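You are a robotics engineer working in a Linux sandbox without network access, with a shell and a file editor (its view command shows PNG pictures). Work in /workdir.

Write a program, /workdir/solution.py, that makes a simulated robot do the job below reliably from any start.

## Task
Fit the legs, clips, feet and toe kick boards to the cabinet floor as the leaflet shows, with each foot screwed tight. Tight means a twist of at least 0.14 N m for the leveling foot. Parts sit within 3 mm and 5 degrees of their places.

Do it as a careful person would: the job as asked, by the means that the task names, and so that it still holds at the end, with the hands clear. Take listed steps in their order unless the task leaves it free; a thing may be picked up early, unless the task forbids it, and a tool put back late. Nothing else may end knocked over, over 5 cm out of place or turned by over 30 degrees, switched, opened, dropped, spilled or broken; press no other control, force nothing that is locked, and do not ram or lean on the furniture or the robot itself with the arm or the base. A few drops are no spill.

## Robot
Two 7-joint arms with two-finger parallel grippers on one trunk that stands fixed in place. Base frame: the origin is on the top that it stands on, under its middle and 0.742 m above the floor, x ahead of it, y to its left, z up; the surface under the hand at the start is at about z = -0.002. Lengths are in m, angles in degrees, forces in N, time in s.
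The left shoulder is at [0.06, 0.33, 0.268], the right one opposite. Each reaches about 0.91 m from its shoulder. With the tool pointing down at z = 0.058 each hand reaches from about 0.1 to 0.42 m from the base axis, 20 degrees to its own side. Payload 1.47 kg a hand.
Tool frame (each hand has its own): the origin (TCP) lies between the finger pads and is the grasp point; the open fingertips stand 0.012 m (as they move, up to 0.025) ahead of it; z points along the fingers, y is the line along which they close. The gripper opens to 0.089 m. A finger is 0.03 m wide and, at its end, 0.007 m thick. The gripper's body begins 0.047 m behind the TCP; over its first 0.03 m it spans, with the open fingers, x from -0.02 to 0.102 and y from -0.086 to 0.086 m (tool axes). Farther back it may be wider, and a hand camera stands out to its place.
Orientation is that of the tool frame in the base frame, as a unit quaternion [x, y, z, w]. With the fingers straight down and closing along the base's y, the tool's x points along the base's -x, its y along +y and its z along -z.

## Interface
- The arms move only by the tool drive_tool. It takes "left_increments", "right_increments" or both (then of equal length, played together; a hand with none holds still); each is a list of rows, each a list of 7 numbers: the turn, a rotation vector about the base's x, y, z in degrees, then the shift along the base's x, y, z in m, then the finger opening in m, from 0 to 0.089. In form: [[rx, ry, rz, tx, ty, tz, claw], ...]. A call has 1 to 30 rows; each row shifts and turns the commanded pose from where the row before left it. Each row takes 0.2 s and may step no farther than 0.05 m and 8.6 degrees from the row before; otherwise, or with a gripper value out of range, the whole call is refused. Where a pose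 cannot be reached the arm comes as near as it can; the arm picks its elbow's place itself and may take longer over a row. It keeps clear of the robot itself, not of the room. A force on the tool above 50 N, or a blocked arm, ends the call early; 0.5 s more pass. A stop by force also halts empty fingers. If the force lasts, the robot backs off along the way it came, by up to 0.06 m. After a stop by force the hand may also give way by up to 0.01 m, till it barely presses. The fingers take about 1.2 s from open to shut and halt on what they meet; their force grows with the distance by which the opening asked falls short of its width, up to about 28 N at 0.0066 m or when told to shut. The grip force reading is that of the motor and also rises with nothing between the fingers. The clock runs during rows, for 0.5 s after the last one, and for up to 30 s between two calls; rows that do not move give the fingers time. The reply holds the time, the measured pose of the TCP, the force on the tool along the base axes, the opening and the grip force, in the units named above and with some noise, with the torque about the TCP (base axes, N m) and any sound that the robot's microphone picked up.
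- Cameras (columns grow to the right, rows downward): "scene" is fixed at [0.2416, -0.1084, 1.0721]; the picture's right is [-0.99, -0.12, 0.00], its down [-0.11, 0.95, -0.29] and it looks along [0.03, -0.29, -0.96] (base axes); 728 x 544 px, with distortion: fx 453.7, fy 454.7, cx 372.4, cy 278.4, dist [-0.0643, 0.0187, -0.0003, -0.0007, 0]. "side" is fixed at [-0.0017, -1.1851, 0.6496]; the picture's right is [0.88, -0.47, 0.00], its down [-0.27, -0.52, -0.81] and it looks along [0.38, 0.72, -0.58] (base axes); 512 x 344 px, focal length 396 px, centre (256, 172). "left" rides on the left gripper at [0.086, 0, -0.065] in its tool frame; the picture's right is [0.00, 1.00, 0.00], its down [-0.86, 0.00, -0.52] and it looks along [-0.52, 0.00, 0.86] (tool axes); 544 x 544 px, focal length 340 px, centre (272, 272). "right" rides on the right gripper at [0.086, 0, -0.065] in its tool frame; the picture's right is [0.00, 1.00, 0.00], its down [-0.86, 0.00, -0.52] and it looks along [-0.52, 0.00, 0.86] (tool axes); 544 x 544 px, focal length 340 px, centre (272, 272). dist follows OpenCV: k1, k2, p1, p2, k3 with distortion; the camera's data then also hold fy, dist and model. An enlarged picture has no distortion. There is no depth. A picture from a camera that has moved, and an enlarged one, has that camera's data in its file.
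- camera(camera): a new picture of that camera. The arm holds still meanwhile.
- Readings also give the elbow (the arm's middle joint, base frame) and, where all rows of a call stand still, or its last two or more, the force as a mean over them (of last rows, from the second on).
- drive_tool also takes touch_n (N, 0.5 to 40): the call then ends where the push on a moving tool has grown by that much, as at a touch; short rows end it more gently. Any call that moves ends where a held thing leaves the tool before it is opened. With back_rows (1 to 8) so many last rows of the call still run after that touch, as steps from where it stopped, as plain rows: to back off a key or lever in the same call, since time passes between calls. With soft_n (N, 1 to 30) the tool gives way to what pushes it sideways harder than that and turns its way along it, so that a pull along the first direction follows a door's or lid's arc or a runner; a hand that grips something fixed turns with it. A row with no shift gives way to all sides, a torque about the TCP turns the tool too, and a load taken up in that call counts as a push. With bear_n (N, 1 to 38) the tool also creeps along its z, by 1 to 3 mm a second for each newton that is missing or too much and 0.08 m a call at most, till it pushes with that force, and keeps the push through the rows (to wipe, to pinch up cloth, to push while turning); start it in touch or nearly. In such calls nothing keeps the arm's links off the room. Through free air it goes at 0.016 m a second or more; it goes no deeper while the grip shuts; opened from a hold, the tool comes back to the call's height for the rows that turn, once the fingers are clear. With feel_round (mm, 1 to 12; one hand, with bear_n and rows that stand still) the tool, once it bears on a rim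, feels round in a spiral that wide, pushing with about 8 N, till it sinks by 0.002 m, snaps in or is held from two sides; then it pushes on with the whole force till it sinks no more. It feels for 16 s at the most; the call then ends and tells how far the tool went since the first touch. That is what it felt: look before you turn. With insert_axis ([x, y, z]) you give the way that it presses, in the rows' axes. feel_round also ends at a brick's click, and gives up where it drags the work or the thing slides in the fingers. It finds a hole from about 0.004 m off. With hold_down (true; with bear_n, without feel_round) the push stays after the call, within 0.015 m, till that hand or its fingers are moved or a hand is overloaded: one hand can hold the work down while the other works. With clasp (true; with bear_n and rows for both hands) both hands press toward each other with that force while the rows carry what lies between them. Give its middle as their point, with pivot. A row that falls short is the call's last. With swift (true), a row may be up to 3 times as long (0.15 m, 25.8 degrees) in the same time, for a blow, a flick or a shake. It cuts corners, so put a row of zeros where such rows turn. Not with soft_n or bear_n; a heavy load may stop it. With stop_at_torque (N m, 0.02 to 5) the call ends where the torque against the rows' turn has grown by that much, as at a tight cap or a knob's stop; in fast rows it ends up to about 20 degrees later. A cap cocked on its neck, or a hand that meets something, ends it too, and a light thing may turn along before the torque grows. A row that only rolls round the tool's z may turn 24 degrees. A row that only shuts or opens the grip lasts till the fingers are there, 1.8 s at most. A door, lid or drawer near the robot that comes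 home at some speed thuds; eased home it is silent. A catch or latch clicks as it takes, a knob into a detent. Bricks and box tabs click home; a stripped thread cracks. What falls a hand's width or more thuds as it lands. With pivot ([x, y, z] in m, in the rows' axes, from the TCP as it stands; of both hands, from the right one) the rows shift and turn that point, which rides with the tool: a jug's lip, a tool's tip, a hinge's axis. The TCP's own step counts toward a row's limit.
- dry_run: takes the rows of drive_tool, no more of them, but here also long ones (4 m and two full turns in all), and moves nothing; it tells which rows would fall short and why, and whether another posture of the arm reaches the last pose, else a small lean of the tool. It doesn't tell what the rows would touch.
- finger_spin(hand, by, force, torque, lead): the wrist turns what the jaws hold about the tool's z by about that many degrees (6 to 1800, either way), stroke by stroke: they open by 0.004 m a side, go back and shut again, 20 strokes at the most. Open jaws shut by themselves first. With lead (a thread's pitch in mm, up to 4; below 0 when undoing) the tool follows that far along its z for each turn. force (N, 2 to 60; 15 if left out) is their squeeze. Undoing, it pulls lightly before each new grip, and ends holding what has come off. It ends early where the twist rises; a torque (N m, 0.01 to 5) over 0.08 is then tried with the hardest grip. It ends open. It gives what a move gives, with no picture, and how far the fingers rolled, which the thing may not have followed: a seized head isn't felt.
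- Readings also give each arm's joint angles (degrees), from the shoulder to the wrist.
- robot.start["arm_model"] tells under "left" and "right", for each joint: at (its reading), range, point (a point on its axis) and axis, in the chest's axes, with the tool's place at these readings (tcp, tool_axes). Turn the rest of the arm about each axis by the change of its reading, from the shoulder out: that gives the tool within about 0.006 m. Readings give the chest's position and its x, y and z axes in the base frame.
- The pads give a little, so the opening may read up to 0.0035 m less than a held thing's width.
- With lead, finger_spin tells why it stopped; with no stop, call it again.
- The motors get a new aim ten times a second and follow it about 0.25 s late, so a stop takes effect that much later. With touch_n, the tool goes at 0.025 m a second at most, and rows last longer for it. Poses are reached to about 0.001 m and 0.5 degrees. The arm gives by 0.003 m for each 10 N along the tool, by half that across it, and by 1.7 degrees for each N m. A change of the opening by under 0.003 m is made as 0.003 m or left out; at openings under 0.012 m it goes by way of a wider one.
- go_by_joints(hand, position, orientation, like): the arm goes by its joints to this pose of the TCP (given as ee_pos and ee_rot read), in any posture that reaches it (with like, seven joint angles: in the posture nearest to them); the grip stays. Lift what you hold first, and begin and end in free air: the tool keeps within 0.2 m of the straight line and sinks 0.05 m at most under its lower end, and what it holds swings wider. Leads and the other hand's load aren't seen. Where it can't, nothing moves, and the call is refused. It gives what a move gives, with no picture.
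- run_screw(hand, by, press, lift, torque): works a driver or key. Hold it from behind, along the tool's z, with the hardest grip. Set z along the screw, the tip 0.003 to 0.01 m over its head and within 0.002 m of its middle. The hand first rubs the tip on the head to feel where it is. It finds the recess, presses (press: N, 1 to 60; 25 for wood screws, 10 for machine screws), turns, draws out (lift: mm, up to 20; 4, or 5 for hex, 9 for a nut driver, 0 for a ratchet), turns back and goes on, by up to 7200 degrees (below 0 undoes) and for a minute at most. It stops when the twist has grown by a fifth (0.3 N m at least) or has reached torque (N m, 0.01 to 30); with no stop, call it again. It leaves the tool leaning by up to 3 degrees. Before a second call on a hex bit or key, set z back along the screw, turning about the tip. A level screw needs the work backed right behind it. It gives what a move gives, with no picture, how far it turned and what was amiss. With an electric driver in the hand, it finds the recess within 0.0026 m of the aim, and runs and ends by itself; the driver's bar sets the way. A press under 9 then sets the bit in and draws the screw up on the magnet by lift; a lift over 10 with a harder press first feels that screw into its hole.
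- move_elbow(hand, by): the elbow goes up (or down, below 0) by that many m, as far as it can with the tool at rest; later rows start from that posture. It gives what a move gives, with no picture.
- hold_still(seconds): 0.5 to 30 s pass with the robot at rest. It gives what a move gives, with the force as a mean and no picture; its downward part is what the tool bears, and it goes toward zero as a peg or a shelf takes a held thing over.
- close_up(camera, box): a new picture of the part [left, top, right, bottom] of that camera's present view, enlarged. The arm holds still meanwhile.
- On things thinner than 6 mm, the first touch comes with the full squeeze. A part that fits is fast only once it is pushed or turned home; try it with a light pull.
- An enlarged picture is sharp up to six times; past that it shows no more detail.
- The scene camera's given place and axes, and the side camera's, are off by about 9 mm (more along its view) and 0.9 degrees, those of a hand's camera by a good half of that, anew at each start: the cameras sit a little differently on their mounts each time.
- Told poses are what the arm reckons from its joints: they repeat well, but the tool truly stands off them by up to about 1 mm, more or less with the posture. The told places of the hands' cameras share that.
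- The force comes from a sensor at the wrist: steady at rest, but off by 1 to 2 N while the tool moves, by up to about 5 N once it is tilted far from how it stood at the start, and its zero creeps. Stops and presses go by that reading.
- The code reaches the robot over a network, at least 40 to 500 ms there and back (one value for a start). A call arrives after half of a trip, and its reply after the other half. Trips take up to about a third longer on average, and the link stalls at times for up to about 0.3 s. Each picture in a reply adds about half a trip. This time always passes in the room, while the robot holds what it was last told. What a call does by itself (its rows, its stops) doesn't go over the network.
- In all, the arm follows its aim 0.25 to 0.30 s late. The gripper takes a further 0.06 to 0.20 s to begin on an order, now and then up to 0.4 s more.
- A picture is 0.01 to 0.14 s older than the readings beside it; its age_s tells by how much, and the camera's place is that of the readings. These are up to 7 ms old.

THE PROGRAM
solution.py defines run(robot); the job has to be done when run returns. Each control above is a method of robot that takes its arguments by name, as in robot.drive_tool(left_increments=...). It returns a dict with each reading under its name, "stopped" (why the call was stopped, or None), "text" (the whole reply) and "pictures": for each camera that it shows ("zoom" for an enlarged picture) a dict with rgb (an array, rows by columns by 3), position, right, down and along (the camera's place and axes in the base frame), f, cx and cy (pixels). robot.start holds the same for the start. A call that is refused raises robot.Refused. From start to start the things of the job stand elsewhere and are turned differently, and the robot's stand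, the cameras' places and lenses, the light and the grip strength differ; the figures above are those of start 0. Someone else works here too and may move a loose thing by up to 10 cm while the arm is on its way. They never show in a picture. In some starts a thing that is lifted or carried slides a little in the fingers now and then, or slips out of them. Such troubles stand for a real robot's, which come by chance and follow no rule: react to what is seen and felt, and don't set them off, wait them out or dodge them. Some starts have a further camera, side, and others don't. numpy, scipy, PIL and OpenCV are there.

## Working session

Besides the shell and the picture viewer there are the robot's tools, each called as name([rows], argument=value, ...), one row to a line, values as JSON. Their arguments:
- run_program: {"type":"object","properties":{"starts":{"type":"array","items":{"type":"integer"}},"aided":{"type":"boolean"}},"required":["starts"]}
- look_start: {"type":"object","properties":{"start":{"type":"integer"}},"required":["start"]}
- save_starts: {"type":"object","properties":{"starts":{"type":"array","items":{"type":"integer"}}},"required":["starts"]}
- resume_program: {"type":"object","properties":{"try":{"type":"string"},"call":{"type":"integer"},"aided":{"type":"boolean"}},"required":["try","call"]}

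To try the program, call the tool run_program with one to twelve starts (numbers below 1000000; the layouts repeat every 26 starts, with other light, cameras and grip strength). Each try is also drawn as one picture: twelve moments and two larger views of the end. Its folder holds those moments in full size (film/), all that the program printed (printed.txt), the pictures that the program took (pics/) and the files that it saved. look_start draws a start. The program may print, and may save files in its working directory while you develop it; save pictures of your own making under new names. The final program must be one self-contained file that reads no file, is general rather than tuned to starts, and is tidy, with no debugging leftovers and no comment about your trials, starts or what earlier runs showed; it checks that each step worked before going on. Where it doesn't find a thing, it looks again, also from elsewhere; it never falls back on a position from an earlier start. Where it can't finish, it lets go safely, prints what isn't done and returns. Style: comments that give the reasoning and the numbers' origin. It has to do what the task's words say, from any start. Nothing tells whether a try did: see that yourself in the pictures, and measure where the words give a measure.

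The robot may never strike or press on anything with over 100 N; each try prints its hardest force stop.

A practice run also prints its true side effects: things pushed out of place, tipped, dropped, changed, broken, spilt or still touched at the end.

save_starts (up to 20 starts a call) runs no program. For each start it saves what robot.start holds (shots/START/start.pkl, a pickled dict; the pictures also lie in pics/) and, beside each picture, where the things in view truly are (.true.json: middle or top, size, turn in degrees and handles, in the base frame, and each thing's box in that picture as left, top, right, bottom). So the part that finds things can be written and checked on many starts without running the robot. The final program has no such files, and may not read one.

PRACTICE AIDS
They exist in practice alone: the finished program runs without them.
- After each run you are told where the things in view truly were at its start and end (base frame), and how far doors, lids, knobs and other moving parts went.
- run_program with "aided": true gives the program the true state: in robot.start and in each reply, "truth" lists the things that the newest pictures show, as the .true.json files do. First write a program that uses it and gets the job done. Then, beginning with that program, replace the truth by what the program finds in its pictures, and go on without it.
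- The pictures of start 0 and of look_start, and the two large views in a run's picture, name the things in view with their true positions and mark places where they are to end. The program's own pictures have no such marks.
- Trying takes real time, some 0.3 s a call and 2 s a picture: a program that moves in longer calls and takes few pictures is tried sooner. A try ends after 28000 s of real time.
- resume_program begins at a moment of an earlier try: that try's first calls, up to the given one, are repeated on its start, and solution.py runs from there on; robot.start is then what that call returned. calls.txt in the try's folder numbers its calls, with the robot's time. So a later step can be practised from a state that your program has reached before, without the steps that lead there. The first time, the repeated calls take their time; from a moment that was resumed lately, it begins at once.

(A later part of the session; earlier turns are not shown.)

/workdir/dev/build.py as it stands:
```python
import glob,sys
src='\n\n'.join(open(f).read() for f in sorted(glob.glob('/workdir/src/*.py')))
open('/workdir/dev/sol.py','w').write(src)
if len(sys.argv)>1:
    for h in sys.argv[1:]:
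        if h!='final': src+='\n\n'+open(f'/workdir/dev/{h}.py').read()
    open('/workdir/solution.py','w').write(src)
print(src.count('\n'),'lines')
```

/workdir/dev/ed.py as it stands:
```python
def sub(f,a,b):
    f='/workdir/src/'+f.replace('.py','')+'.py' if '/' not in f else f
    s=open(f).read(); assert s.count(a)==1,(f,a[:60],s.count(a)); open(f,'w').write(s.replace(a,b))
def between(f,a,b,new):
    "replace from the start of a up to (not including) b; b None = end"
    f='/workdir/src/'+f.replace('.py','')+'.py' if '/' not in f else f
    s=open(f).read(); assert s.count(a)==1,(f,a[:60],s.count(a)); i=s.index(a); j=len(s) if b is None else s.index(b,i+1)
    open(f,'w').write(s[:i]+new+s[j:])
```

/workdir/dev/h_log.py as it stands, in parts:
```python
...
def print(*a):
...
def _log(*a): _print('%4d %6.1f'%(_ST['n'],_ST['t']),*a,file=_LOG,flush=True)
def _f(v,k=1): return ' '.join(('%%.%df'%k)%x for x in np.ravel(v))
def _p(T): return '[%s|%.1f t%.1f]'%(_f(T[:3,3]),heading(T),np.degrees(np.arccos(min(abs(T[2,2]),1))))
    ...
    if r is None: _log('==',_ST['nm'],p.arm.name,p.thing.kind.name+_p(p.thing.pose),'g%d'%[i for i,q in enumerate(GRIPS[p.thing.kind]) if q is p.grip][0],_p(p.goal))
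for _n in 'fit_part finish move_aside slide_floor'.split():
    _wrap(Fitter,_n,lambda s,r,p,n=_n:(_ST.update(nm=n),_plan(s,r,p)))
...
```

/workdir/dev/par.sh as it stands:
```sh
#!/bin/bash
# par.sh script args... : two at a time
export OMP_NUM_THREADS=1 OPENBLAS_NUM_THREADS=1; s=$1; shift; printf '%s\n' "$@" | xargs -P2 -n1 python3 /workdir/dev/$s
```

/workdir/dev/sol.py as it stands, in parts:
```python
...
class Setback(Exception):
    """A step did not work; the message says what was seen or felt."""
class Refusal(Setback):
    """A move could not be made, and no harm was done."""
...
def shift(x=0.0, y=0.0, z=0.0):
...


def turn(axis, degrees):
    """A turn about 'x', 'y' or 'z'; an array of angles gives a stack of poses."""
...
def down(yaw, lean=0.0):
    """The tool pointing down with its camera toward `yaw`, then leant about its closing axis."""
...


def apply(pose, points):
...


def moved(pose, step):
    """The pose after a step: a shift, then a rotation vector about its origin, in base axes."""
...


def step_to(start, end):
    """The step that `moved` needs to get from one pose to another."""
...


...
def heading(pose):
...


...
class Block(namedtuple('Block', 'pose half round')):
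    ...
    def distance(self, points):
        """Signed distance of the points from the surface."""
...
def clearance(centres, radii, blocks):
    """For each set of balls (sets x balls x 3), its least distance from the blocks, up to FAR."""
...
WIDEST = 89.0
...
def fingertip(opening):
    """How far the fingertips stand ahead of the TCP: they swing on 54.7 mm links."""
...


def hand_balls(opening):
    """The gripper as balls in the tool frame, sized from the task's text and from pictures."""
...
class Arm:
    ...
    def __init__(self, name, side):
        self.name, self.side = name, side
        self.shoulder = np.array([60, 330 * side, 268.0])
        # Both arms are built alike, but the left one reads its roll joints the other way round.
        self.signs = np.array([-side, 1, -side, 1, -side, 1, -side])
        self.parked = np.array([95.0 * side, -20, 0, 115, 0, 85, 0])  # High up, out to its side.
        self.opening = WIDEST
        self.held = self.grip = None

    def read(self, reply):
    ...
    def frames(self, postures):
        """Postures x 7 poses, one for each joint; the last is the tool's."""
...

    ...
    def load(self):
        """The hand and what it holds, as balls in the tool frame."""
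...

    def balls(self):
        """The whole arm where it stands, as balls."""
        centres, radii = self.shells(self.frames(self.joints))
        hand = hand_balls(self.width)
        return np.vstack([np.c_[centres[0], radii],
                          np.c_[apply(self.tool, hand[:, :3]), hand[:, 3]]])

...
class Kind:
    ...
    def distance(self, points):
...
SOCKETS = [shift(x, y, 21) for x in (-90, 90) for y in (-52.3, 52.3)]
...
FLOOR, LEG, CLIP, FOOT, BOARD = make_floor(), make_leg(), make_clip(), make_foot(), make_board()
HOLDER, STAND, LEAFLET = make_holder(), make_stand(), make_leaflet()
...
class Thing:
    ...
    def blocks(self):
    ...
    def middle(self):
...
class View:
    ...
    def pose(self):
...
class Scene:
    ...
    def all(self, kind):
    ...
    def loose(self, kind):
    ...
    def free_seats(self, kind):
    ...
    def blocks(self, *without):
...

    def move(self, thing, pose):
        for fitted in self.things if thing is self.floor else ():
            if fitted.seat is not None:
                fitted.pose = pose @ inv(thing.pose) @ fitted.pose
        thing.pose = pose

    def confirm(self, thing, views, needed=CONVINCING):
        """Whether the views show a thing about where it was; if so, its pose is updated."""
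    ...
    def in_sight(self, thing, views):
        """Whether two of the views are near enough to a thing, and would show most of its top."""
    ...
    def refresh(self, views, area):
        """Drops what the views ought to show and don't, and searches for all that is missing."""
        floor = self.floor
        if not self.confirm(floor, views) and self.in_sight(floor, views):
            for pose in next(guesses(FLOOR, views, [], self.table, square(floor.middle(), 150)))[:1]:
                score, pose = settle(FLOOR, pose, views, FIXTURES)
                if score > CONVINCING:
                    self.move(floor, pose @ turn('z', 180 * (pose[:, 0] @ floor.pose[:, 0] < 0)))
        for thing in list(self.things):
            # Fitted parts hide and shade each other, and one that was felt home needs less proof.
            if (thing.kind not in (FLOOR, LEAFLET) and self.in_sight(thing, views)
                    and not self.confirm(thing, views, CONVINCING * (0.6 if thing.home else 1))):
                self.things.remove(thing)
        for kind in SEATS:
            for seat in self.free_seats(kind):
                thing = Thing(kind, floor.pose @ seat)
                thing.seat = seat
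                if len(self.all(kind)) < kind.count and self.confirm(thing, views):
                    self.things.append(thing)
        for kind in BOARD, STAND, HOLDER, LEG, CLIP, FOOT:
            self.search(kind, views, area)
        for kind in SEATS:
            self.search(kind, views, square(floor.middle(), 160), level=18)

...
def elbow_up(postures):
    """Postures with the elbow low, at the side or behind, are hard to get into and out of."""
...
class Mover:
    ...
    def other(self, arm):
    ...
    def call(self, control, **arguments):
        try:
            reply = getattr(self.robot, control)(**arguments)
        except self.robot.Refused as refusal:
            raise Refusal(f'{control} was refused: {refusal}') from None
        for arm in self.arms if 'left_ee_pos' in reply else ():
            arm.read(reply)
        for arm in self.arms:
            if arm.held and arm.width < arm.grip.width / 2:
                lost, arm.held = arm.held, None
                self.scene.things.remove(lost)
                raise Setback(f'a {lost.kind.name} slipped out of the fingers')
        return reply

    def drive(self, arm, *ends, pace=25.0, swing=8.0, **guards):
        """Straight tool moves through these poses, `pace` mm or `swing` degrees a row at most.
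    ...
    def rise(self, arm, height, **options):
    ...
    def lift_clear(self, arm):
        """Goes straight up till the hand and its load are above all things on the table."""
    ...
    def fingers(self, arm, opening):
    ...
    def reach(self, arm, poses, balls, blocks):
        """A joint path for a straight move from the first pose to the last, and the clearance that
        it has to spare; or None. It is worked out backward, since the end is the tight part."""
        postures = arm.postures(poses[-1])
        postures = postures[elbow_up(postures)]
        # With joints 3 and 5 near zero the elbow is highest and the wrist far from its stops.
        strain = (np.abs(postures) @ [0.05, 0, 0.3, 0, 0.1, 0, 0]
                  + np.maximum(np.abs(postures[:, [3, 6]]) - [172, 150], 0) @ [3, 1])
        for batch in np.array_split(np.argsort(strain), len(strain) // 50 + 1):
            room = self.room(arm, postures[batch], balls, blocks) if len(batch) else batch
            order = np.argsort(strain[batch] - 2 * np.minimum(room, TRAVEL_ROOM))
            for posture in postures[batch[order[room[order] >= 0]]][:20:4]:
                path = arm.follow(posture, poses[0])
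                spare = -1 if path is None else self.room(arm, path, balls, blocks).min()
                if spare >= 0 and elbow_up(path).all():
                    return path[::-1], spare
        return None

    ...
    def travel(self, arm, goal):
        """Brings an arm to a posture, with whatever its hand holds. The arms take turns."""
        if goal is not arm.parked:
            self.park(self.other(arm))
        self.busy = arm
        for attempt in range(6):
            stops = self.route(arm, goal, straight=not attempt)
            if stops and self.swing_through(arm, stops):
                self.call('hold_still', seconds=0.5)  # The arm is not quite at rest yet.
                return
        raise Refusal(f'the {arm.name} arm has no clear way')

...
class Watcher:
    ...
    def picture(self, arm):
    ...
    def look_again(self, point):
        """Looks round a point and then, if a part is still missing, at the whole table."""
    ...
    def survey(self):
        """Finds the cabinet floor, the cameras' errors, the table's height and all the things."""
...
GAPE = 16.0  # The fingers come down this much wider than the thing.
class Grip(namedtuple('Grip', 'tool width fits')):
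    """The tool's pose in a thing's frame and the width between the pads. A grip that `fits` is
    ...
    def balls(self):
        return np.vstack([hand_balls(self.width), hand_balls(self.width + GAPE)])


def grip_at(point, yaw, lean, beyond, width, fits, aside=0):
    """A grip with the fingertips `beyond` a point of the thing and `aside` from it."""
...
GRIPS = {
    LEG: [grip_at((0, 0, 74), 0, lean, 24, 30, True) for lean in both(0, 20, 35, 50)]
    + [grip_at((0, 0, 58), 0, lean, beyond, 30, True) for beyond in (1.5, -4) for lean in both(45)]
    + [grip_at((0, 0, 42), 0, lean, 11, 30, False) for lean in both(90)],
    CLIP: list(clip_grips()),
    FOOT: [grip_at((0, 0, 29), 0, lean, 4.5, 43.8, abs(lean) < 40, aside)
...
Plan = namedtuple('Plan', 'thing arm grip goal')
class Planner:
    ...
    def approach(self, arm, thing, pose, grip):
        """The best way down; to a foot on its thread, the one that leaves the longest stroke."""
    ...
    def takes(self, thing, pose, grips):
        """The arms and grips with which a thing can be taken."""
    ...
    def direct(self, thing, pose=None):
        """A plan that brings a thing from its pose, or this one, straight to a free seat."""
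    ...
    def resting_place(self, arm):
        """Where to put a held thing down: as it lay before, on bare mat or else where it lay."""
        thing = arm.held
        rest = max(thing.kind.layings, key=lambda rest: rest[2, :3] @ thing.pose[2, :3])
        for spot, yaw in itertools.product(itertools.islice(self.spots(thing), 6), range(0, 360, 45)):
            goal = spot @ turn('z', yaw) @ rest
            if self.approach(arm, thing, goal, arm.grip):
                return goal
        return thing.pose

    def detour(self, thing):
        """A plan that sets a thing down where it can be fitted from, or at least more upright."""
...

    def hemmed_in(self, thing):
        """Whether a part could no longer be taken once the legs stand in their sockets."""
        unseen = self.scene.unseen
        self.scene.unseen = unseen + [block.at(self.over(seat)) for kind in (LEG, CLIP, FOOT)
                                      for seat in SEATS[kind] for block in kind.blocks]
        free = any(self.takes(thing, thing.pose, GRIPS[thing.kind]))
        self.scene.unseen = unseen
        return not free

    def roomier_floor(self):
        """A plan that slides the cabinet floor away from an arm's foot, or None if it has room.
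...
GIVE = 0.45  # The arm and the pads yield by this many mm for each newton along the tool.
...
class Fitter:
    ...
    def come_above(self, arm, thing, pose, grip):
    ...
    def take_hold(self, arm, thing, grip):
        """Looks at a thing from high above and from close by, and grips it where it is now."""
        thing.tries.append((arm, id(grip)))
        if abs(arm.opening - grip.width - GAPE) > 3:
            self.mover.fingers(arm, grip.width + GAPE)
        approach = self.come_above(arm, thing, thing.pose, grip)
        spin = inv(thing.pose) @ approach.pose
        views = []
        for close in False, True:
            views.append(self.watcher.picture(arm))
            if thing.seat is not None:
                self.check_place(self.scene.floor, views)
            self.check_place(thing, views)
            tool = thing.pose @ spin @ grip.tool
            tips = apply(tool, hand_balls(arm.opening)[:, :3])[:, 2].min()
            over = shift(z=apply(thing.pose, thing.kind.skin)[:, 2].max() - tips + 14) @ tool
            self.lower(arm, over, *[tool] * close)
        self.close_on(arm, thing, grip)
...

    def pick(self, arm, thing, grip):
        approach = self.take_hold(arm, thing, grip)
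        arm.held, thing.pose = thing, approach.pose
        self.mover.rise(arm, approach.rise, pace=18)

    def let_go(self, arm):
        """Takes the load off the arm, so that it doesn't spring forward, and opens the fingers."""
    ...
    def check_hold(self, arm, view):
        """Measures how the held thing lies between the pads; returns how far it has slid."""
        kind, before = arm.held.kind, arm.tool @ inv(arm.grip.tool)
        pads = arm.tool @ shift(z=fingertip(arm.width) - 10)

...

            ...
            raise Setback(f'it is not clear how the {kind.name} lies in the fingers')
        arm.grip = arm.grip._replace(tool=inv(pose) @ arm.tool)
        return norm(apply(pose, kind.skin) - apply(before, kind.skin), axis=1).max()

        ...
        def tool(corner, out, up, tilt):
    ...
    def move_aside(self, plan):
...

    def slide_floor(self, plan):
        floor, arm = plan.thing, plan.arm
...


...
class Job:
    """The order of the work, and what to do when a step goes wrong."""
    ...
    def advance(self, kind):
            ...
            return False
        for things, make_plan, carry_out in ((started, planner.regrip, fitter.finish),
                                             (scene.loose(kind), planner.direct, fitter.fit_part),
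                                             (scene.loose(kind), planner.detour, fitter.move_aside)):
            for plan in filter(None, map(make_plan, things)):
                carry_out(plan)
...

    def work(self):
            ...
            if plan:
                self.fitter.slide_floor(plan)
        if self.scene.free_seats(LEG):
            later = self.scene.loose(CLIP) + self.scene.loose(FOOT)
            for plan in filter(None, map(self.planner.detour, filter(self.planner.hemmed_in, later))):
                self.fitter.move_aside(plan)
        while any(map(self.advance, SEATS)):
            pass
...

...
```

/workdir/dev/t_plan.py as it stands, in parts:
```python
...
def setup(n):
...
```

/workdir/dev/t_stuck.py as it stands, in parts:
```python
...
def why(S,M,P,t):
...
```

View /workdir/v/a.jpg

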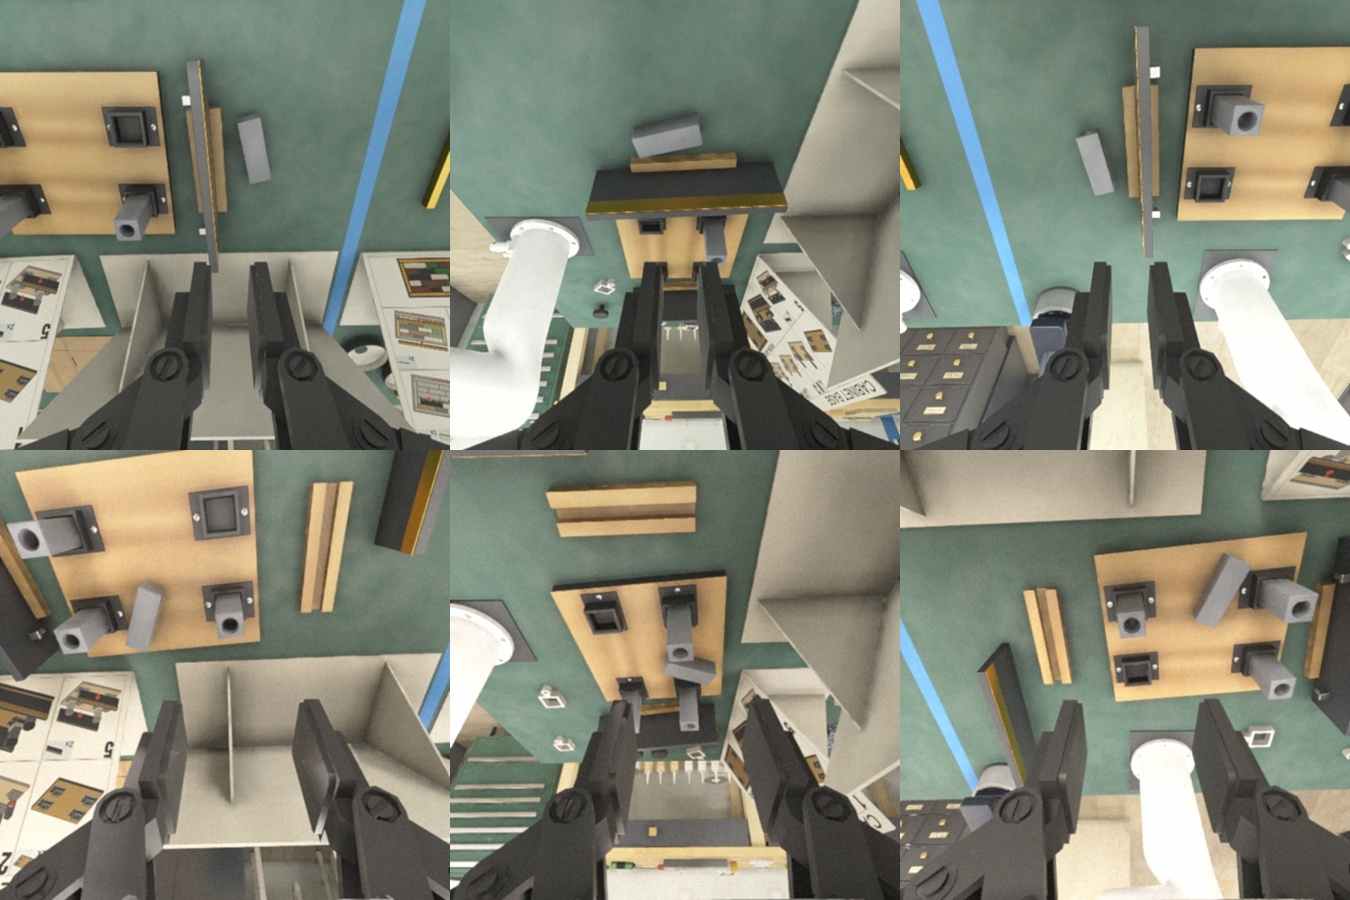

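```bash
cd /workdir && cat > /tmp/e.py <<'E'
from ed import *
# 1: covered parts
sub('45_scene','''        for thing in list(self.things):
            # Fitted parts hide and shade each other, and one that was felt home needs less proof.
            if (thing.kind not in (FLOOR, LEAFLET) and self.in_sight(thing, views)
''','''        for thing in [thing for thing in self.things if not self.trapped(thing)]:
            # Fitted parts hide and shade each other, and one that was felt home needs less proof.
            if (thing.kind not in (FLOOR, LEAFLET) and self.in_sight(thing, views)
''')
sub('45_scene','''    def move(self, thing, pose):''','''    def trapped(self, thing):
        """Whether a fitted part has a later one on top of it."""
        return thing.home and any(
            other.seat is not None and other.seat[2, 3] > thing.seat[2, 3]
            and np.allclose(other.seat[:2, 3], thing.seat[:2, 3]) for other in self.things)

    def move(self, thing, pose):''')
# 2: held pose
sub('50_motion','''                raise Setback(f'a {lost.kind.name} slipped out of the fingers')
''','''                raise Setback(f'a {lost.kind.name} slipped out of the fingers')
            if arm.held:
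                arm.held.pose = arm.tool @ inv(arm.grip.tool)
''')
sub('20_arm','''        self.held = self.grip = None
''','''        self.held = self.grip = self.origin = None  # What it holds, how, and where that lay.
        self.refused = []  # Postures to which the robot found no way.
''')
sub('80_fitting','''        arm.held, thing.pose = thing, approach.pose
''','''        arm.held, arm.origin = thing, approach.pose
''')
sub('80_fitting','''        kind, before = arm.held.kind, arm.tool @ inv(arm.grip.tool)
''','''        kind, before = arm.held.kind, arm.held.pose
''')
sub('80_fitting','''        arm.grip = arm.grip._replace(tool=inv(pose) @ arm.tool)
''','''        arm.held.pose, arm.grip = pose, arm.grip._replace(tool=inv(pose) @ arm.tool)
''')
sub('70_grips','''rest[2, :3] @ thing.pose[2, :3])''','''rest[2, :3] @ arm.origin[2, :3])''')
sub('70_grips','''                return goal
        return thing.pose
''','''                return goal
        return arm.origin
''')
# 4: refused postures
sub('50_motion','''                if spare >= 0 and elbow_up(path).all():
''','''                if (spare >= 0 and elbow_up(path).all()
                        and all(np.abs(path[-1] - each).max() > 15 for each in arm.refused)):
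''')
sub('50_motion','''        raise Refusal(f'the {arm.name} arm has no clear way')''','''        arm.refused.append(goal)
        raise Refusal(f'the {arm.name} arm has no clear way')''')
E
PYTHONPATH=dev python3 /tmp/e.py; python3 dev/build.py
cat > dev/t_mc.py <<'E'
import sys; sys.path.insert(0,'/workdir/dev')
from t_plan import *
import os
def cases(n,kinds,N):
    S,M,P=setup(n); rng=np.random.default_rng(sum(map(ord,n)))
    p=P.roomier_floor()
    if p: S.move(S.floor,p.goal)
    for k in LEG,CLIP,FOOT:
        T=S.loose(k); src=[t.middle() for t in T]
        for t in T[:2]: t.seat=S.free_seats(k)[rng.integers(len(S.free_seats(k)))]; t.pose=S.floor.pose@t.seat
        t=T[2]; i=0
        while i<N and k.name in kinds:
            a=src[rng.integers(4)]; b=(S.floor.pose@SOCKETS[rng.integers(4)])[:3,3]; c=a+(b-a)*max(rng.uniform(-.4,1),0)+rng.normal(0,45,3)
            R=[r for r in k.layings]; r=R[1] if k is LEG else R[0] if k is CLIP and rng.random()<.7 else R[rng.integers(1,len(R))]
            on=S.floor.blocks()[0].distance(np.r_[c[:2],S.table+9])<0
            t.pose=shift(c[0],c[1],S.table+18*on)@turn('z',rng.uniform(0,360))@r
            if clearance(apply(t.pose,k.skin)[None],np.zeros(len(k.skin)),S.blocks(t))[0]<-.1 or c[0]<-40: continue
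            i+=1; yield S,M,P,t,on
        for t in T[2:]: t.seat=S.free_seats(k)[0]; t.pose=S.floor.pose@t.seat
if __name__=='__main__':
    out={}; t0=time.time()
    for S,M,P,t,on in cases(sys.argv[1],os.environ.get('K','leg clip foot'),int(os.environ.get('N',20))):
        ok=any(P.takes(t,t.pose,GRIPS[t.kind])) if not os.environ.get('FULL') else P.direct(t) or P.detour(t) or (hasattr(P,'towing') and P.towing(t))
        o=out.setdefault(t.kind.name,[])
        if not ok: o.append('(%d,%d%s r%d t%d)'%(*t.middle()[:2],'F'*int(on),norm(t.middle()[:2]-[60,-330]),round(np.degrees(np.arccos(t.pose[2,2])))))
    print(sys.argv[1],'%.0fs'%(time.time()-t0),*['%s %d %s'%(k,len(v),''.join(v[:int(os.environ.get('V',0))])) for k,v in out.items()])
E
dev/par.sh t_mc.py 0 1 2 4 7 8 9 13 16 19 21 23; grep -A3 -i '"name": ".*board"' shots/0/pics/*scene.true.json | head; python3 - <<'E'
import json,glob
d=json.load(open(glob.glob('/workdir/shots/0/pics/*scene.true.json')[0]))
d=d if isinstance(d,list) else d.get('things',d)
print([x for x in d if 'board' in x['name']][:2])
E
```

```text
1874 lines
0 6s leg 18  clip 5  foot 1 
1 8s leg 7  clip 5  foot 3 
2 7s leg 3  clip 5  foot 2 
4 8s leg 10  clip 4  foot 5 
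7 8s leg 8  clip 4  foot 4 
8 6s leg 15  clip 4  foot 2 
9 7s leg 9  clip 4  foot 2 
13 8s leg 8  clip 6  foot 3 
16 11s leg 10  clip 3  foot 3 
19 9s leg 10  clip 3  foot 2 
21 8s leg 8  clip 3  foot 6 
23 9s leg 7  clip 6  foot 5 
{"time_s": 0.0, "things": [{"name": "cabinet floor", "centre": [0.32, -0.337, 0.018], "size": [0.26, 0.23, 0.039], "yaw": -90.0, "tilt": 0, "foot_top_z": [-0.002, 0.037], "box": [289, 253, 397, 370]}, {"name": "cabinet leg", "centre": [0.086, -0.201, 0.041], "size": [0.03, 0.03, 0.085], "yaw": 29.0, "tilt": 0, "foot_top_z": [-0.002, 0.083], "box": [429, 366, 453, 386]}, {"name": "toe kick clip", "centre": [0.363, -0.825, 0.005], "size": [0.04, 0.061, 0.014], "yaw": -104.0, "tilt": 0, "foot_top_z": [-0.002, 0.012], "box": [338, 123, 362, 142]}, {"name": "cabinet leg", "centre": [0.314, -0.07, 0.041], "size": [0.03, 0.03, 0.085], "yaw": -90.0, "tilt": 0, "foot_top_z": [-0.002, 0.083], "box": [322, 418, 341, 435]}, {"name": "toe kick clip", "centre": [0.144, -0.527, 0.005], "size": [0.04, 0.061, 0.014], "yaw": 143.0, "tilt": 0, "foot_top_z": [-0.002, 0.012], "box": [414, 230, 438, 254]}, {"name": "cabinet leg", "centre": [0.297, 0.017, 0.041], "size": [0.03, 0.03, 0.085], "yaw": 16.0, "tilt": 0, "foot_top_z": [-0.002, 0.083], "box": [325, 459, 343, 481]}, {"name": "toe kick clip", "centre": [0.259, -0.791, 0.005], "size": [0.04, 0.061, 0.014], "yaw": -30.0, "tilt": 0, "foot_top_z": [-0.002, 0.012], "box": [376, 139, 397, 162]}, {"name": "cabinet leg", "centre": [0.156, -0.091, 0.041], "size": [0.03, 0.03, 0.085], "yaw": 37.0, "tilt": 0, "foot_top_z": [-0.002, 0.083], "box": [395, 415, 416, 435]}, {"name": "toe kick clip", "centre": [0.454, -0.785, 0.005], "size": [0.04, 0.061, 0.014], "yaw": -35.0, "tilt": 0, "foot_top_z": [-0.002, 0.012], "box":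 [303, 134, 325, 157]}, {"name": "toe kick board", "centre": [0.328, -0.154, 0.048], "size": [0.26, 0.027, 0.09], "yaw": -176.0, "tilt": 0, "foot_top_z": [0.003, 0.093], "box": [267, 378, 391, 395]}, {"name": "toe kick board", "centre": [0.339, -0.53, 0.048], "size": [0.26, 0.027, 0.09], "yaw": 3.0, "tilt": 0, "foot_top_z": [0.003, 0.093], "box": [290, 213, 401, 238]}, {"name": "leveling foot", "centre": [0.197, -0.609, 0.02], "size": [0.044, 0.044, 0.035], "yaw": -153.0, "tilt": 6, "foot_top_z": [-0.001, 0.04], "box": [397, 199, 415, 218]}, {"name": "leveling foot", "centre": [0.105, -0.663, 0.016], "size": [0.044, 0.044, 0.035], "yaw": 11.0, "tilt": 0, "foot_top_z": [-0.002, 0.033], "box": [434, 184, 453, 202]}, {"name": "leveling foot", "centre": [0.233, -0.709, 0.016], "size": [0.044, 0.044, 0.035], "yaw": -85.0, "tilt": 0, "foot_top_z": [-0.002, 0.033], "box": [387, 163, 404, 181]}, {"name": "leveling foot", "centre": [0.366, -0.72, 0.016], "size": [0.044, 0.044, 0.035], "yaw": -25.0, "tilt": 0, "foot_top_z": [-0.002, 0.033], "box": [336, 155, 353, 172]}, {"name": "leaflet", "centre": [0.588, -0.132, 0.131], "size": [0.42, 0.193, 0.265], "yaw": 91.0, "tilt": 0, "foot_top_z": [-0.002, 0.263], "box": [162, 265, 274, 461]}]}
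[{'name': 'toe kick board', 'centre': [0.328, -0.154, 0.048], 'size': [0.26, 0.027, 0.09], 'yaw': -176.0, 'tilt': 0, 'foot_top_z': [0.003, 0.093], 'box': [267, 378, 391, 395]}, {'name': 'toe kick board', 'centre': [0.339, -0.53, 0.048], 'size': [0.26, 0.027, 0.09], 'yaw': 3.0, 'tilt': 0, 'foot_top_z': [0.003, 0.093], 'box': [290, 213, 401, 238]}]
```

```bash
cd /workdir && cat > /tmp/e.py <<'E'
from ed import *
sub('70_grips','''    + [grip_at((0, 0, 42), 0, lean, 11, 30, False) for lean in both(90)],
''','''    + [grip_at((0, 0, 42.5 + z), 0, lean, -2, 30, False)
       for z in both(0, 20, 38) for lean in both(90, 70, 110, 50, 130)]
    + [Grip(shift(z=42.5) @ turn('x', 90) @ grip_at((0, 0, 0), 0, lean, 0, 85, False).tool, 85, False)
       for lean in both(0, 20, 40)],
''')
sub('70_grips','hand_balls(self.width + GAPE)])','hand_balls(self.opening())])')
sub('70_grips','''    def balls(self):''','''    def opening(self):
        return min(self.width + GAPE, WIDEST) if self.width else 0

    def balls(self):''')
sub('70_grips','''    def hemmed_in(self, thing):''','''    def towing(self, thing):
        """A plan that drags a lying part under the shut fingertips to where they can get round it."""
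        kind, blocks = thing.kind, self.scene.blocks(thing)
        skin = apply(thing.pose, kind.skin)
        top = shift(*skin[skin[:, 2] > skin[:, 2].max() - 3].mean(0))
        grips = [Grip(inv(thing.pose) @ top @ down(yaw, lean)
                      @ shift(-15 * np.sign(lean), 0, -fingertip(0)), 0, False)
                 for lean in both(0, 20, 40) for yaw in range(0, 360, 30)]
        takes = list(itertools.islice(self.takes(thing, thing.pose, grips), 12))
        ways = list(turn('z', np.arange(0, 360, 15))[:, :3, 0]) if takes else []
        for far in range(15, 180, 15):
            # It may brush other things by a few mm: they only steer it.
            ways = [way for way in ways if clearance((skin + far * way + [0, 0, 3])[None],
                                                     np.zeros(len(skin)), blocks)[0] > -3]
            for way in ways:
                goal = shift(*far * way) @ thing.pose
                if all(any(self.takes(thing, each, GRIPS[kind]))
                       for each in (goal, shift(*-10 * way) @ goal)):
                    for arm, grip in takes:
                        if all(self.approach(arm, thing, shift(*-back * way) @ goal, grip)
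                               for back in range(0, far, 20)):
                            return Plan(thing, arm, grip, goal)
        return None

    def hemmed_in(self, thing):''')
E
PYTHONPATH=dev python3 /tmp/e.py; python3 dev/build.py; python3 - <<'E'
import sys; sys.path.insert(0,'/workdir/dev')
from vt import *
for lean in (0,20,-20):
    T=down(0,lean)@shift(-15*np.sign(lean),0,-fingertip(0)); b=hand_balls(0); print((apply(T,b[:,:3])[:,2]-b[:,3]).min())
E
K=leg dev/par.sh t_mc.py 0 1 2 4 7 8 9 13 16 19 21 23 | tr '\n' ';'
```

```text
1904 lines
-0.5
-9.77460962537954
-9.77460962537954
1 4s leg 0 ;0 6s leg 1 ;2 3s leg 0 ;4 4s leg 1 ;7 4s leg 1 ;9 3s leg 1 ;8 6s leg 3 ;13 3s leg 3 ;16 4s leg 2 ;19 3s leg 0 ;21 4s leg 1 ;23 3s leg 0 ;
```

```bash
cd /workdir && sed -i 's/shift(-15 \* np.sign(lean), 0, -fingertip(0))/shift(15 * np.sign(lean), 0, -fingertip(0))/' src/70_grips.py && python3 dev/build.py && time FULL=1 V=4 dev/par.sh t_mc.py 0 1 2 4 7 8 9 13 16 19 21 23
```

```text
1904 lines
1 252s leg 0  clip 2 (357,-454 r322 t90)(216,-475 r213 t0) foot 1 (471,-519 r452 t90)
0 318s leg 0  clip 3 (264,-311F r205 t90)(399,-314F r339 t90)(266,-348F r206 t90) foot 0 
2 198s leg 0  clip 1 (450,-354 r390 t90) foot 0 
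4 229s leg 0  clip 0  foot 0 
Still running in the background as job /tmp/bash_jobs.1000/8c0318e8d850 (pid 6407).
```

```bash
cd /workdir && cat > /tmp/e.py <<'E'
from ed import *
sub('70_grips','''        top = shift(*skin[skin[:, 2] > skin[:, 2].max() - 3].mean(0))
''','''        top = shift(*skin[skin[:, 2] > skin[:, 2].max() - 3].mean(0)[:2], skin[:, 2].max() + 3)
''')
sub('80_fitting','''        if abs(arm.opening - grip.width - GAPE) > 3:
            self.mover.fingers(arm, grip.width + GAPE)
''','''        if abs(arm.opening - grip.opening()) > 3:
            self.mover.fingers(arm, grip.opening())
''')
between('80_fitting','    def slide_floor(self, plan):',None,'''    def slide(self, plan):
        """Slides a thing along the table, gripped or else under the shut fingertips."""
        thing, arm, mover = plan.thing, plan.arm, self.mover
        slide = plan.goal @ inv(thing.pose)
        approach = self.take_hold(arm, thing, plan.grip)
        gripped = arm.tool
        if plan.grip.width:
            mover.drive(arm, slide @ gripped, pace=4, touch_n=15)  # The floor slides at about 4 N.
            self.let_go(arm)
        elif mover.rise(arm, -10, pace=1, touch_n=2):
            mover.drive(arm, slide @ arm.tool, pace=4, bear_n=5)
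        self.scene.move(thing, shift(*step_to(gripped, arm.tool)[:2]) @ thing.pose)
        mover.rise(arm, approach.rise)
''')
sub('90_job','''        for things, make_plan, carry_out in ((started, planner.regrip, fitter.finish),
                                             (scene.loose(kind), planner.direct, fitter.fit_part),
                                             (scene.loose(kind), planner.detour, fitter.move_aside)):
''','''        loose = scene.loose(kind)
        for things, make_plan, carry_out in ((started, planner.regrip, fitter.finish),
                                             (loose, planner.direct, fitter.fit_part),
                                             (loose, planner.detour, fitter.move_aside),
                                             (loose, planner.towing, fitter.slide)):
''')
sub('90_job','self.fitter.slide_floor(plan)','self.fitter.slide(plan)')
sub('90_job','''        if self.scene.free_seats(LEG):
            later = self.scene.loose(CLIP) + self.scene.loose(FOOT)
            for plan in filter(None, map(self.planner.detour, filter(self.planner.hemmed_in, later))):
                self.fitter.move_aside(plan)
''','''        small = [thing for kind in (LEG, CLIP, FOOT) for thing in self.scene.loose(kind)]
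        for plan in filter(None, map(self.planner.detour, filter(self.planner.hemmed_in, small))):
            self.fitter.move_aside(plan)
''')
sub('/workdir/dev/h_log.py','move_aside slide_floor','move_aside slide')
E
PYTHONPATH=dev python3 /tmp/e.py; sleep 500; cat /tmp/bash_jobs.1000/8c0318e8d850/stdout
```

```text
1904 lines
1 252s leg 0  clip 2 (357,-454 r322 t90)(216,-475 r213 t0) foot 1 (471,-519 r452 t90)
0 318s leg 0  clip 3 (264,-311F r205 t90)(399,-314F r339 t90)(266,-348F r206 t90) foot 0 
2 198s leg 0  clip 1 (450,-354 r390 t90) foot 0 
4 229s leg 0  clip 0  foot 0 
7 178s leg 0  clip 1 (378,-347 r318 t90) foot 0 
8 222s leg 1 (105,-252 r89 t90) clip 1 (281,-395F r230 t90) foot 0 
9 187s leg 0  clip 2 (167,-302 r110 t90)(138,-183 r165 t90) foot 1 (367,-218 r326 t51)
13 197s leg 0  clip 2 (167,-375 r116 t0)(385,-562 r399 t0) foot 0 
16 241s leg 0  clip 2 (375,36F r483 t90)(331,27F r449 t90) foot 0 
```

```bash
cd /workdir && kill -- -$(cat /tmp/bash_jobs.1000/8c0318e8d850/pid); python3 dev/build.py; cat > /tmp/w.py <<'E'
import sys; sys.path.insert(0,'/workdir/dev')
from t_mc import *
from t_stuck import why
n=sys.argv[1]; W=np.reshape(list(map(int,sys.argv[2:])),(-1,2))
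for S,M,P,t,on in cases(n,'leg clip foot',20):
    if (norm(W-t.middle()[:2],axis=1)<2).any(): print('>>',t.kind.name,t.middle(),t.pose[2,:3]); why(S,M,P,t)
E
(python3 /tmp/w.py 0 264 -311 399 -314 & python3 /tmp/w.py 1 216 -475 471 -519 > /tmp/o2; wait; cat /tmp/o2) | cut -c1-170
```

```text
1909 lines
>> clip [ 264.32 -311.54   36.6 ] [0. 1. 0.]
g78 spin 0 col 48.0 blocks -3.9 cabinet floor [ -3.9 -99. ] fits False w 60.9 [10.4  14.58 27.82] [ 0.   -0.57 -0.82]
g98 spin 0 col 48.0 blocks -6.3 cabinet floor [ -6.3 -99. ] fits False w 60.9 [10.4  10.52 27.52] [ 0.   -0.71 -0.71]
g89 spin 0 col 48.0 blocks -6.3 cabinet floor [ -6.3 -99. ] fits False w 60.9 [10.4  10.52 27.52] [-0.   -0.71 -0.71]
g110 spin 0 col 48.0 blocks -7.2 cabinet floor [ -7.2 -99. ] fits False w 60.9 [10.4   2.52 27.52] [ 0.   -0.71 -0.71]
g96 spin 0 col 48.0 blocks -7.2 cabinet floor [ -7.2 -99. ] fits False w 60.9 [10.4   4.58 27.82] [ 0.   -0.57 -0.82]
g108 spin 0 col 48.0 blocks -9.0 cabinet floor [ -9. -99.] fits False w 60.9 [10.4  -3.42 27.82] [ 0.   -0.57 -0.82]
[]
[[250.0, 0.0], [330.0, 10.0], [190.0, -10.0], [260.0, 150.0], [130.0, -820.0], [390.0, -20.0], [110.0, -110.0], [100.0, -550.0], [150.0, -60.0], [290.0, -50.0], [230.0, -
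False False
>> clip [ 399.6 -314.3   36.6] [ 0. -1.  0.]
g111 spin 0 col 48.0 blocks -26.5 leg [-99 -99] fits False w 60.9 [10.4  -2.52 27.52] [ 0.    0.71 -0.71]
g109 spin 0 col 48.0 blocks -37.0 leg [-99 -99] fits False w 60.9 [10.4   3.42 27.82] [ 0.    0.57 -0.82]
g104 spin 0 col 48.0 blocks -20.4 leg [-99 -99] fits False w 60.9 [10.4  -2.52 27.52] [ 0.    0.71 -0.71]
g102 spin 0 col 48.0 blocks -37.0 leg [-99 -99] fits False w 60.9 [10.4   3.42 27.82] [ 0.    0.57 -0.82]
g99 spin 0 col 48.0 blocks -26.5 leg [-99 -99] fits False w 60.9 [ 10.4  -10.52  27.52] [ 0.    0.71 -0.71]
g97 spin 0 col 48.0 blocks -30.2 leg [-99 -99] fits False w 60.9 [10.4  -4.58 27.82] [ 0.    0.57 -0.82]
[]
[[250.0, 0.0], [330.0, 10.0], [190.0, -10.0], [260.0, 150.0], [130.0, -820.0], [390.0, -20.0], [110.0, -110.0], [100.0, -550.0], [150.0, -60.0], [290.0, -50.0], [230.0, -
False False
>> clip [ 216.39 -475.61   -2.5 ] [0. 0. 1.]
g103 spin 0 col 37.6 blocks -3.2 foot [ -3.2 -99. ] fits False w 60.9 [10.4  -3.42 27.82] [-0.   -0.57 -0.82]
g108 spin 0 col 37.6 blocks -3.2 foot [ -3.2 -99. ] fits False w 60.9 [10.4  -3.42 27.82] [ 0.   -0.57 -0.82]
g94 spin 0 col 40.7 blocks -4.1 foot [ -4.1 -99. ] fits False w 60.9 [10.4  -0.51 27.34] [ 0.   -0.42 -0.91]
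g85 spin 0 col 40.7 blocks -4.1 foot [ -4.1 -99. ] fits False w 60.9 [10.4  -0.51 27.34] [-0.   -0.42 -0.91]
g83 spin 0 col 48.0 blocks -4.3 cabinet floor [ -4.3 -99. ] fits False w 60.9 [10.4  -4.88 26.11] [-0.   -0.26 -0.97]
g92 spin 0 col 48.0 blocks -4.3 cabinet floor [ -4.3 -99. ] fits False w 60.9 [10.4  -4.88 26.11] [ 0.   -0.26 -0.97]
[]
[[240.0, 20.0], [300.0, 30.0], [80.0, -600.0], [130.0, -640.0], [190.0, 60.0], [170.0, -690.0], [340.0, 80.0], [220.0, -730.0], [80.0, -680.0], [180.0, 0.0], [120.0, -730
False False
>> foot [ 471.19 -519.06   12.34] [-1.  0.  0.]
g41 spin 0 col 48.0 blocks -3.9 foot holder [ -3.9 -99. ] fits False w 14.6 [-19.21  -0.    -4.01] [0.85 0.   0.53]
g42 spin 180 col 48.0 blocks -11.6 leaflet [-11.6 -99. ] fits False w 14.6 [19.21 -0.   -4.01] [-0.85  0.    0.53]
g40 spin 180 col 48.0 blocks -8.3 leaflet [-55.6 -99. ] fits False w 14.6 [16.02 -0.   -8.02] [-0.71  0.    0.71]
g44 spin 180 col 48.0 blocks -35.1 leaflet [-99 -99] fits False w 14.6 [ 12.01  -0.   -11.21] [-0.53  0.    0.85]
g43 spin 0 col 48.0 blocks -35.1 leaflet [-99 -99] fits False w 14.6 [-12.01  -0.   -11.21] [0.53 0.   0.85]
g39 spin 0 col 48.0 blocks -25.9 leaflet [-99 -99] fits False w 14.6 [-16.02  -0.    -8.02] [0.71 0.   0.71]
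[]
[[130.0, -580.0], [230.0, 10.0], [300.0, 20.0], [150.0, -640.0], [70.0, -590.0], [350.0, 60.0], [260.0, 70.0], [190.0, 60.0], [90.0, -650.0], [190.0, -700.0], [390.0, -72
False False
```

```bash
cd /workdir && cat > dev/h_x.py <<'E'
import os
def _run(robot):
    n=int(os.getcwd().split('start')[-1])//26
    J=Job(robot); S,M,W,P,F=J.scene,J.mover,J.watcher,J.planner,J.fitter; a=M.arms[0]
    W.survey()
    def tr(name): _log('TRUTH',[(x['centre'],x['yaw'],x['tilt']) for x in _ST['truth'] if name in x['name']])
    def go(T,w=None):
        f=M.reach(a,[shift(z=120)@T,T],a.load(),S.blocks(a.held,*S.all(BOARD))); M.travel(a,f[0][0])
    if n==0:
        def tow(t,way,lean,yaw):
            skin=apply(t.pose,t.kind.skin); top=shift(*skin[skin[:,2]>skin[:,2].max()-3].mean(0)[:2],skin[:,2].max()+3)
            g=Grip(inv(t.pose)@top@down(yaw,lean)@shift(15*np.sign(lean),0,-fingertip(0)),0,False); GRIPS[t.kind].append(g)
            try: F.slide(Plan(t,a,g,shift(*way)@t.pose))
            except Setback: M.lift_clear(a)
            GRIPS[t.kind].pop(); _log('EXPECT',_p(t.pose)); c=t.middle(); W.look_again(c); t=min(S.all(t.kind),key=lambda t:norm(t.middle()-c)); _log('GOT',_p(t.pose)); return t
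        t=min(S.all(CLIP),key=lambda t:norm(t.middle()[:2]-[259,-791]))
        t=tow(t,(-60,0,0),0,0); t=tow(t,(-40,-20,0),20,30); t=tow(t,(50,0,0),40,90)
        t=min(S.all(LEG),key=lambda t:norm(t.middle()[:2]-[297,17]))
        F.pick(a,t,GRIPS[LEG][0]); M.drive(a,moved(a.tool,[0,0,-115,25,0,0])); F.let_go(a); M.fingers(a,80); M.rise(a,130); W.look_again(t.middle())
        t=min(S.all(LEG),key=lambda t:abs(t.pose[2,2]))
        t=tow(t,(-60,0,0),0,0); t=tow(t,(0,50,0),20,30); t=tow(t,(60,0,0),-40,90)
        def raw(q):
            T=a.frames(q)[0,6]
            try: M.call('go_by_joints',hand='right',position=(T[:3,3]/1000).tolist(),orientation=Rotation.from_matrix(T[:3,:3]).as_quat().tolist(),like=list(q))
            except Refusal: pass
        M.travel(a,np.array([65.7,30.7,-18.5,53,4.1,82.9,141.9])); raw([78.7,44.6,-2.9,70.7,-6,98.8,166.8]); _log('Q',_f(a.joints))
        return
    t=max(S.all(BOARD),key=lambda t:t.pose[1,3])
    F.pick(a,t,GRIPS[BOARD][0]); goal=shift(290,70,S.table+6)@turn('z',180 if n<3 else 0)
    ap=F.come_above(a,t,goal,a.grip); M.drive(a,goal@a.grip.tool,goal@turn('x',25 if n<3 else -25)@a.grip.tool,pace=10,swing=4)
    F.let_go(a); M.fingers(a,89); M.rise(a,150); W.look_again(t.middle()); tr('board')
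    t=max(S.all(BOARD),key=lambda t:t.pose[1,3]); _log('BOARD',t.pose.round(2).tolist())
    if n==1:
        c=apply(t.pose,np.array([0,0,45.]))[0]; T=shift(c[0],c[1],S.table+12)@down(heading(t.pose))@shift(z=-fingertip(89))
        go(shift(z=10)@T); M.drive(a,shift(z=25)@T); S.confirm(t,[W.picture(a)])
        c=apply(t.pose,np.array([0,0,45.]))[0]; T=shift(c[0],c[1],S.table+12)@down(heading(t.pose))@shift(z=-fingertip(89)); _log('RIM',_p(T))
        M.drive(a,shift(z=4)@T,pace=4); M.drive(a,shift(z=-10)@T,pace=1,touch_n=8); W.picture(a)
        M.drive(a,a.tool,bear_n=25,feel_round=3,insert_axis=[0,0,-1]); W.picture(a); M.rise(a,GIVE*a.force[2]); M.fingers(a,0); M.rise(a,15,pace=3); W.picture(a); tr('board'); M.rise(a,-14,pace=3); M.fingers(a,89); M.rise(a,25,pace=3); W.picture(a); tr('board')
    if n==2:
        # hand from the pins' side, 45 degrees up; lower corner of the finger... upper corner 2 mm off the face
        gs=[Grip(shift(x,8,38)@down(yaw,s*45)@shift(-s*15,0,-fingertip(10)),10,False) for x in (90,-90) for yaw,s in ((-90,1),(90,-1))]
        GRIPS[BOARD]+=gs; arm,g=next(P.takes(t,t.pose,gs)); a=arm; _log('G',g.tool.round(2).tolist())
        F.take_hold(a,t,g); W.picture(a); M.rise(a,30,pace=3); M.call('hold_still',seconds=2); W.picture(a); tr('board')
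        p=a.tool@inv(g.tool)
        for k in range(1,4): M.drive(a,*[p@turn('x',-30*k+10*j)@g.tool for j in (2,1,0)],pace=5,swing=3); W.picture(a); tr('board')
        M.call('hold_still',seconds=10); W.picture(a); tr('board')
        M.rise(a,-45,pace=2,touch_n=3); F.let_go(a); M.drive(a,a.tool@shift(z=-60)); W.picture(a); tr('board')
E
python3 dev/build.py h_log h_x; python3 - <<'E'
import sys; sys.path.insert(0,'/workdir/dev')
from vt import *
for yaw,s in ((-90,1),(90,-1)):
  for m in (1,-1):
    T=shift(90,8,38)@down(yaw,s*45)@shift(-m*s*15,0,-fingertip(10)); b=hand_balls(10); print(m,T[:3,2],(apply(T,b[:,:3])[:,1]-b[:,3]).min(),(apply(T,b[:,:3])[:,2]-b[:,3]).min())
E
```

```text
2039 lines
1 [-0.   -0.71 -0.71] 2.041536217142678 17.736544032709407
-1 [-0.   -0.71 -0.71] -19.17166721845375 38.94974746830583
1 [ 0.   -0.71 -0.71] 8.94974746830583 10.82833278154628
-1 [ 0.   -0.71 -0.71] -12.263455967290597 32.041536217142706
```

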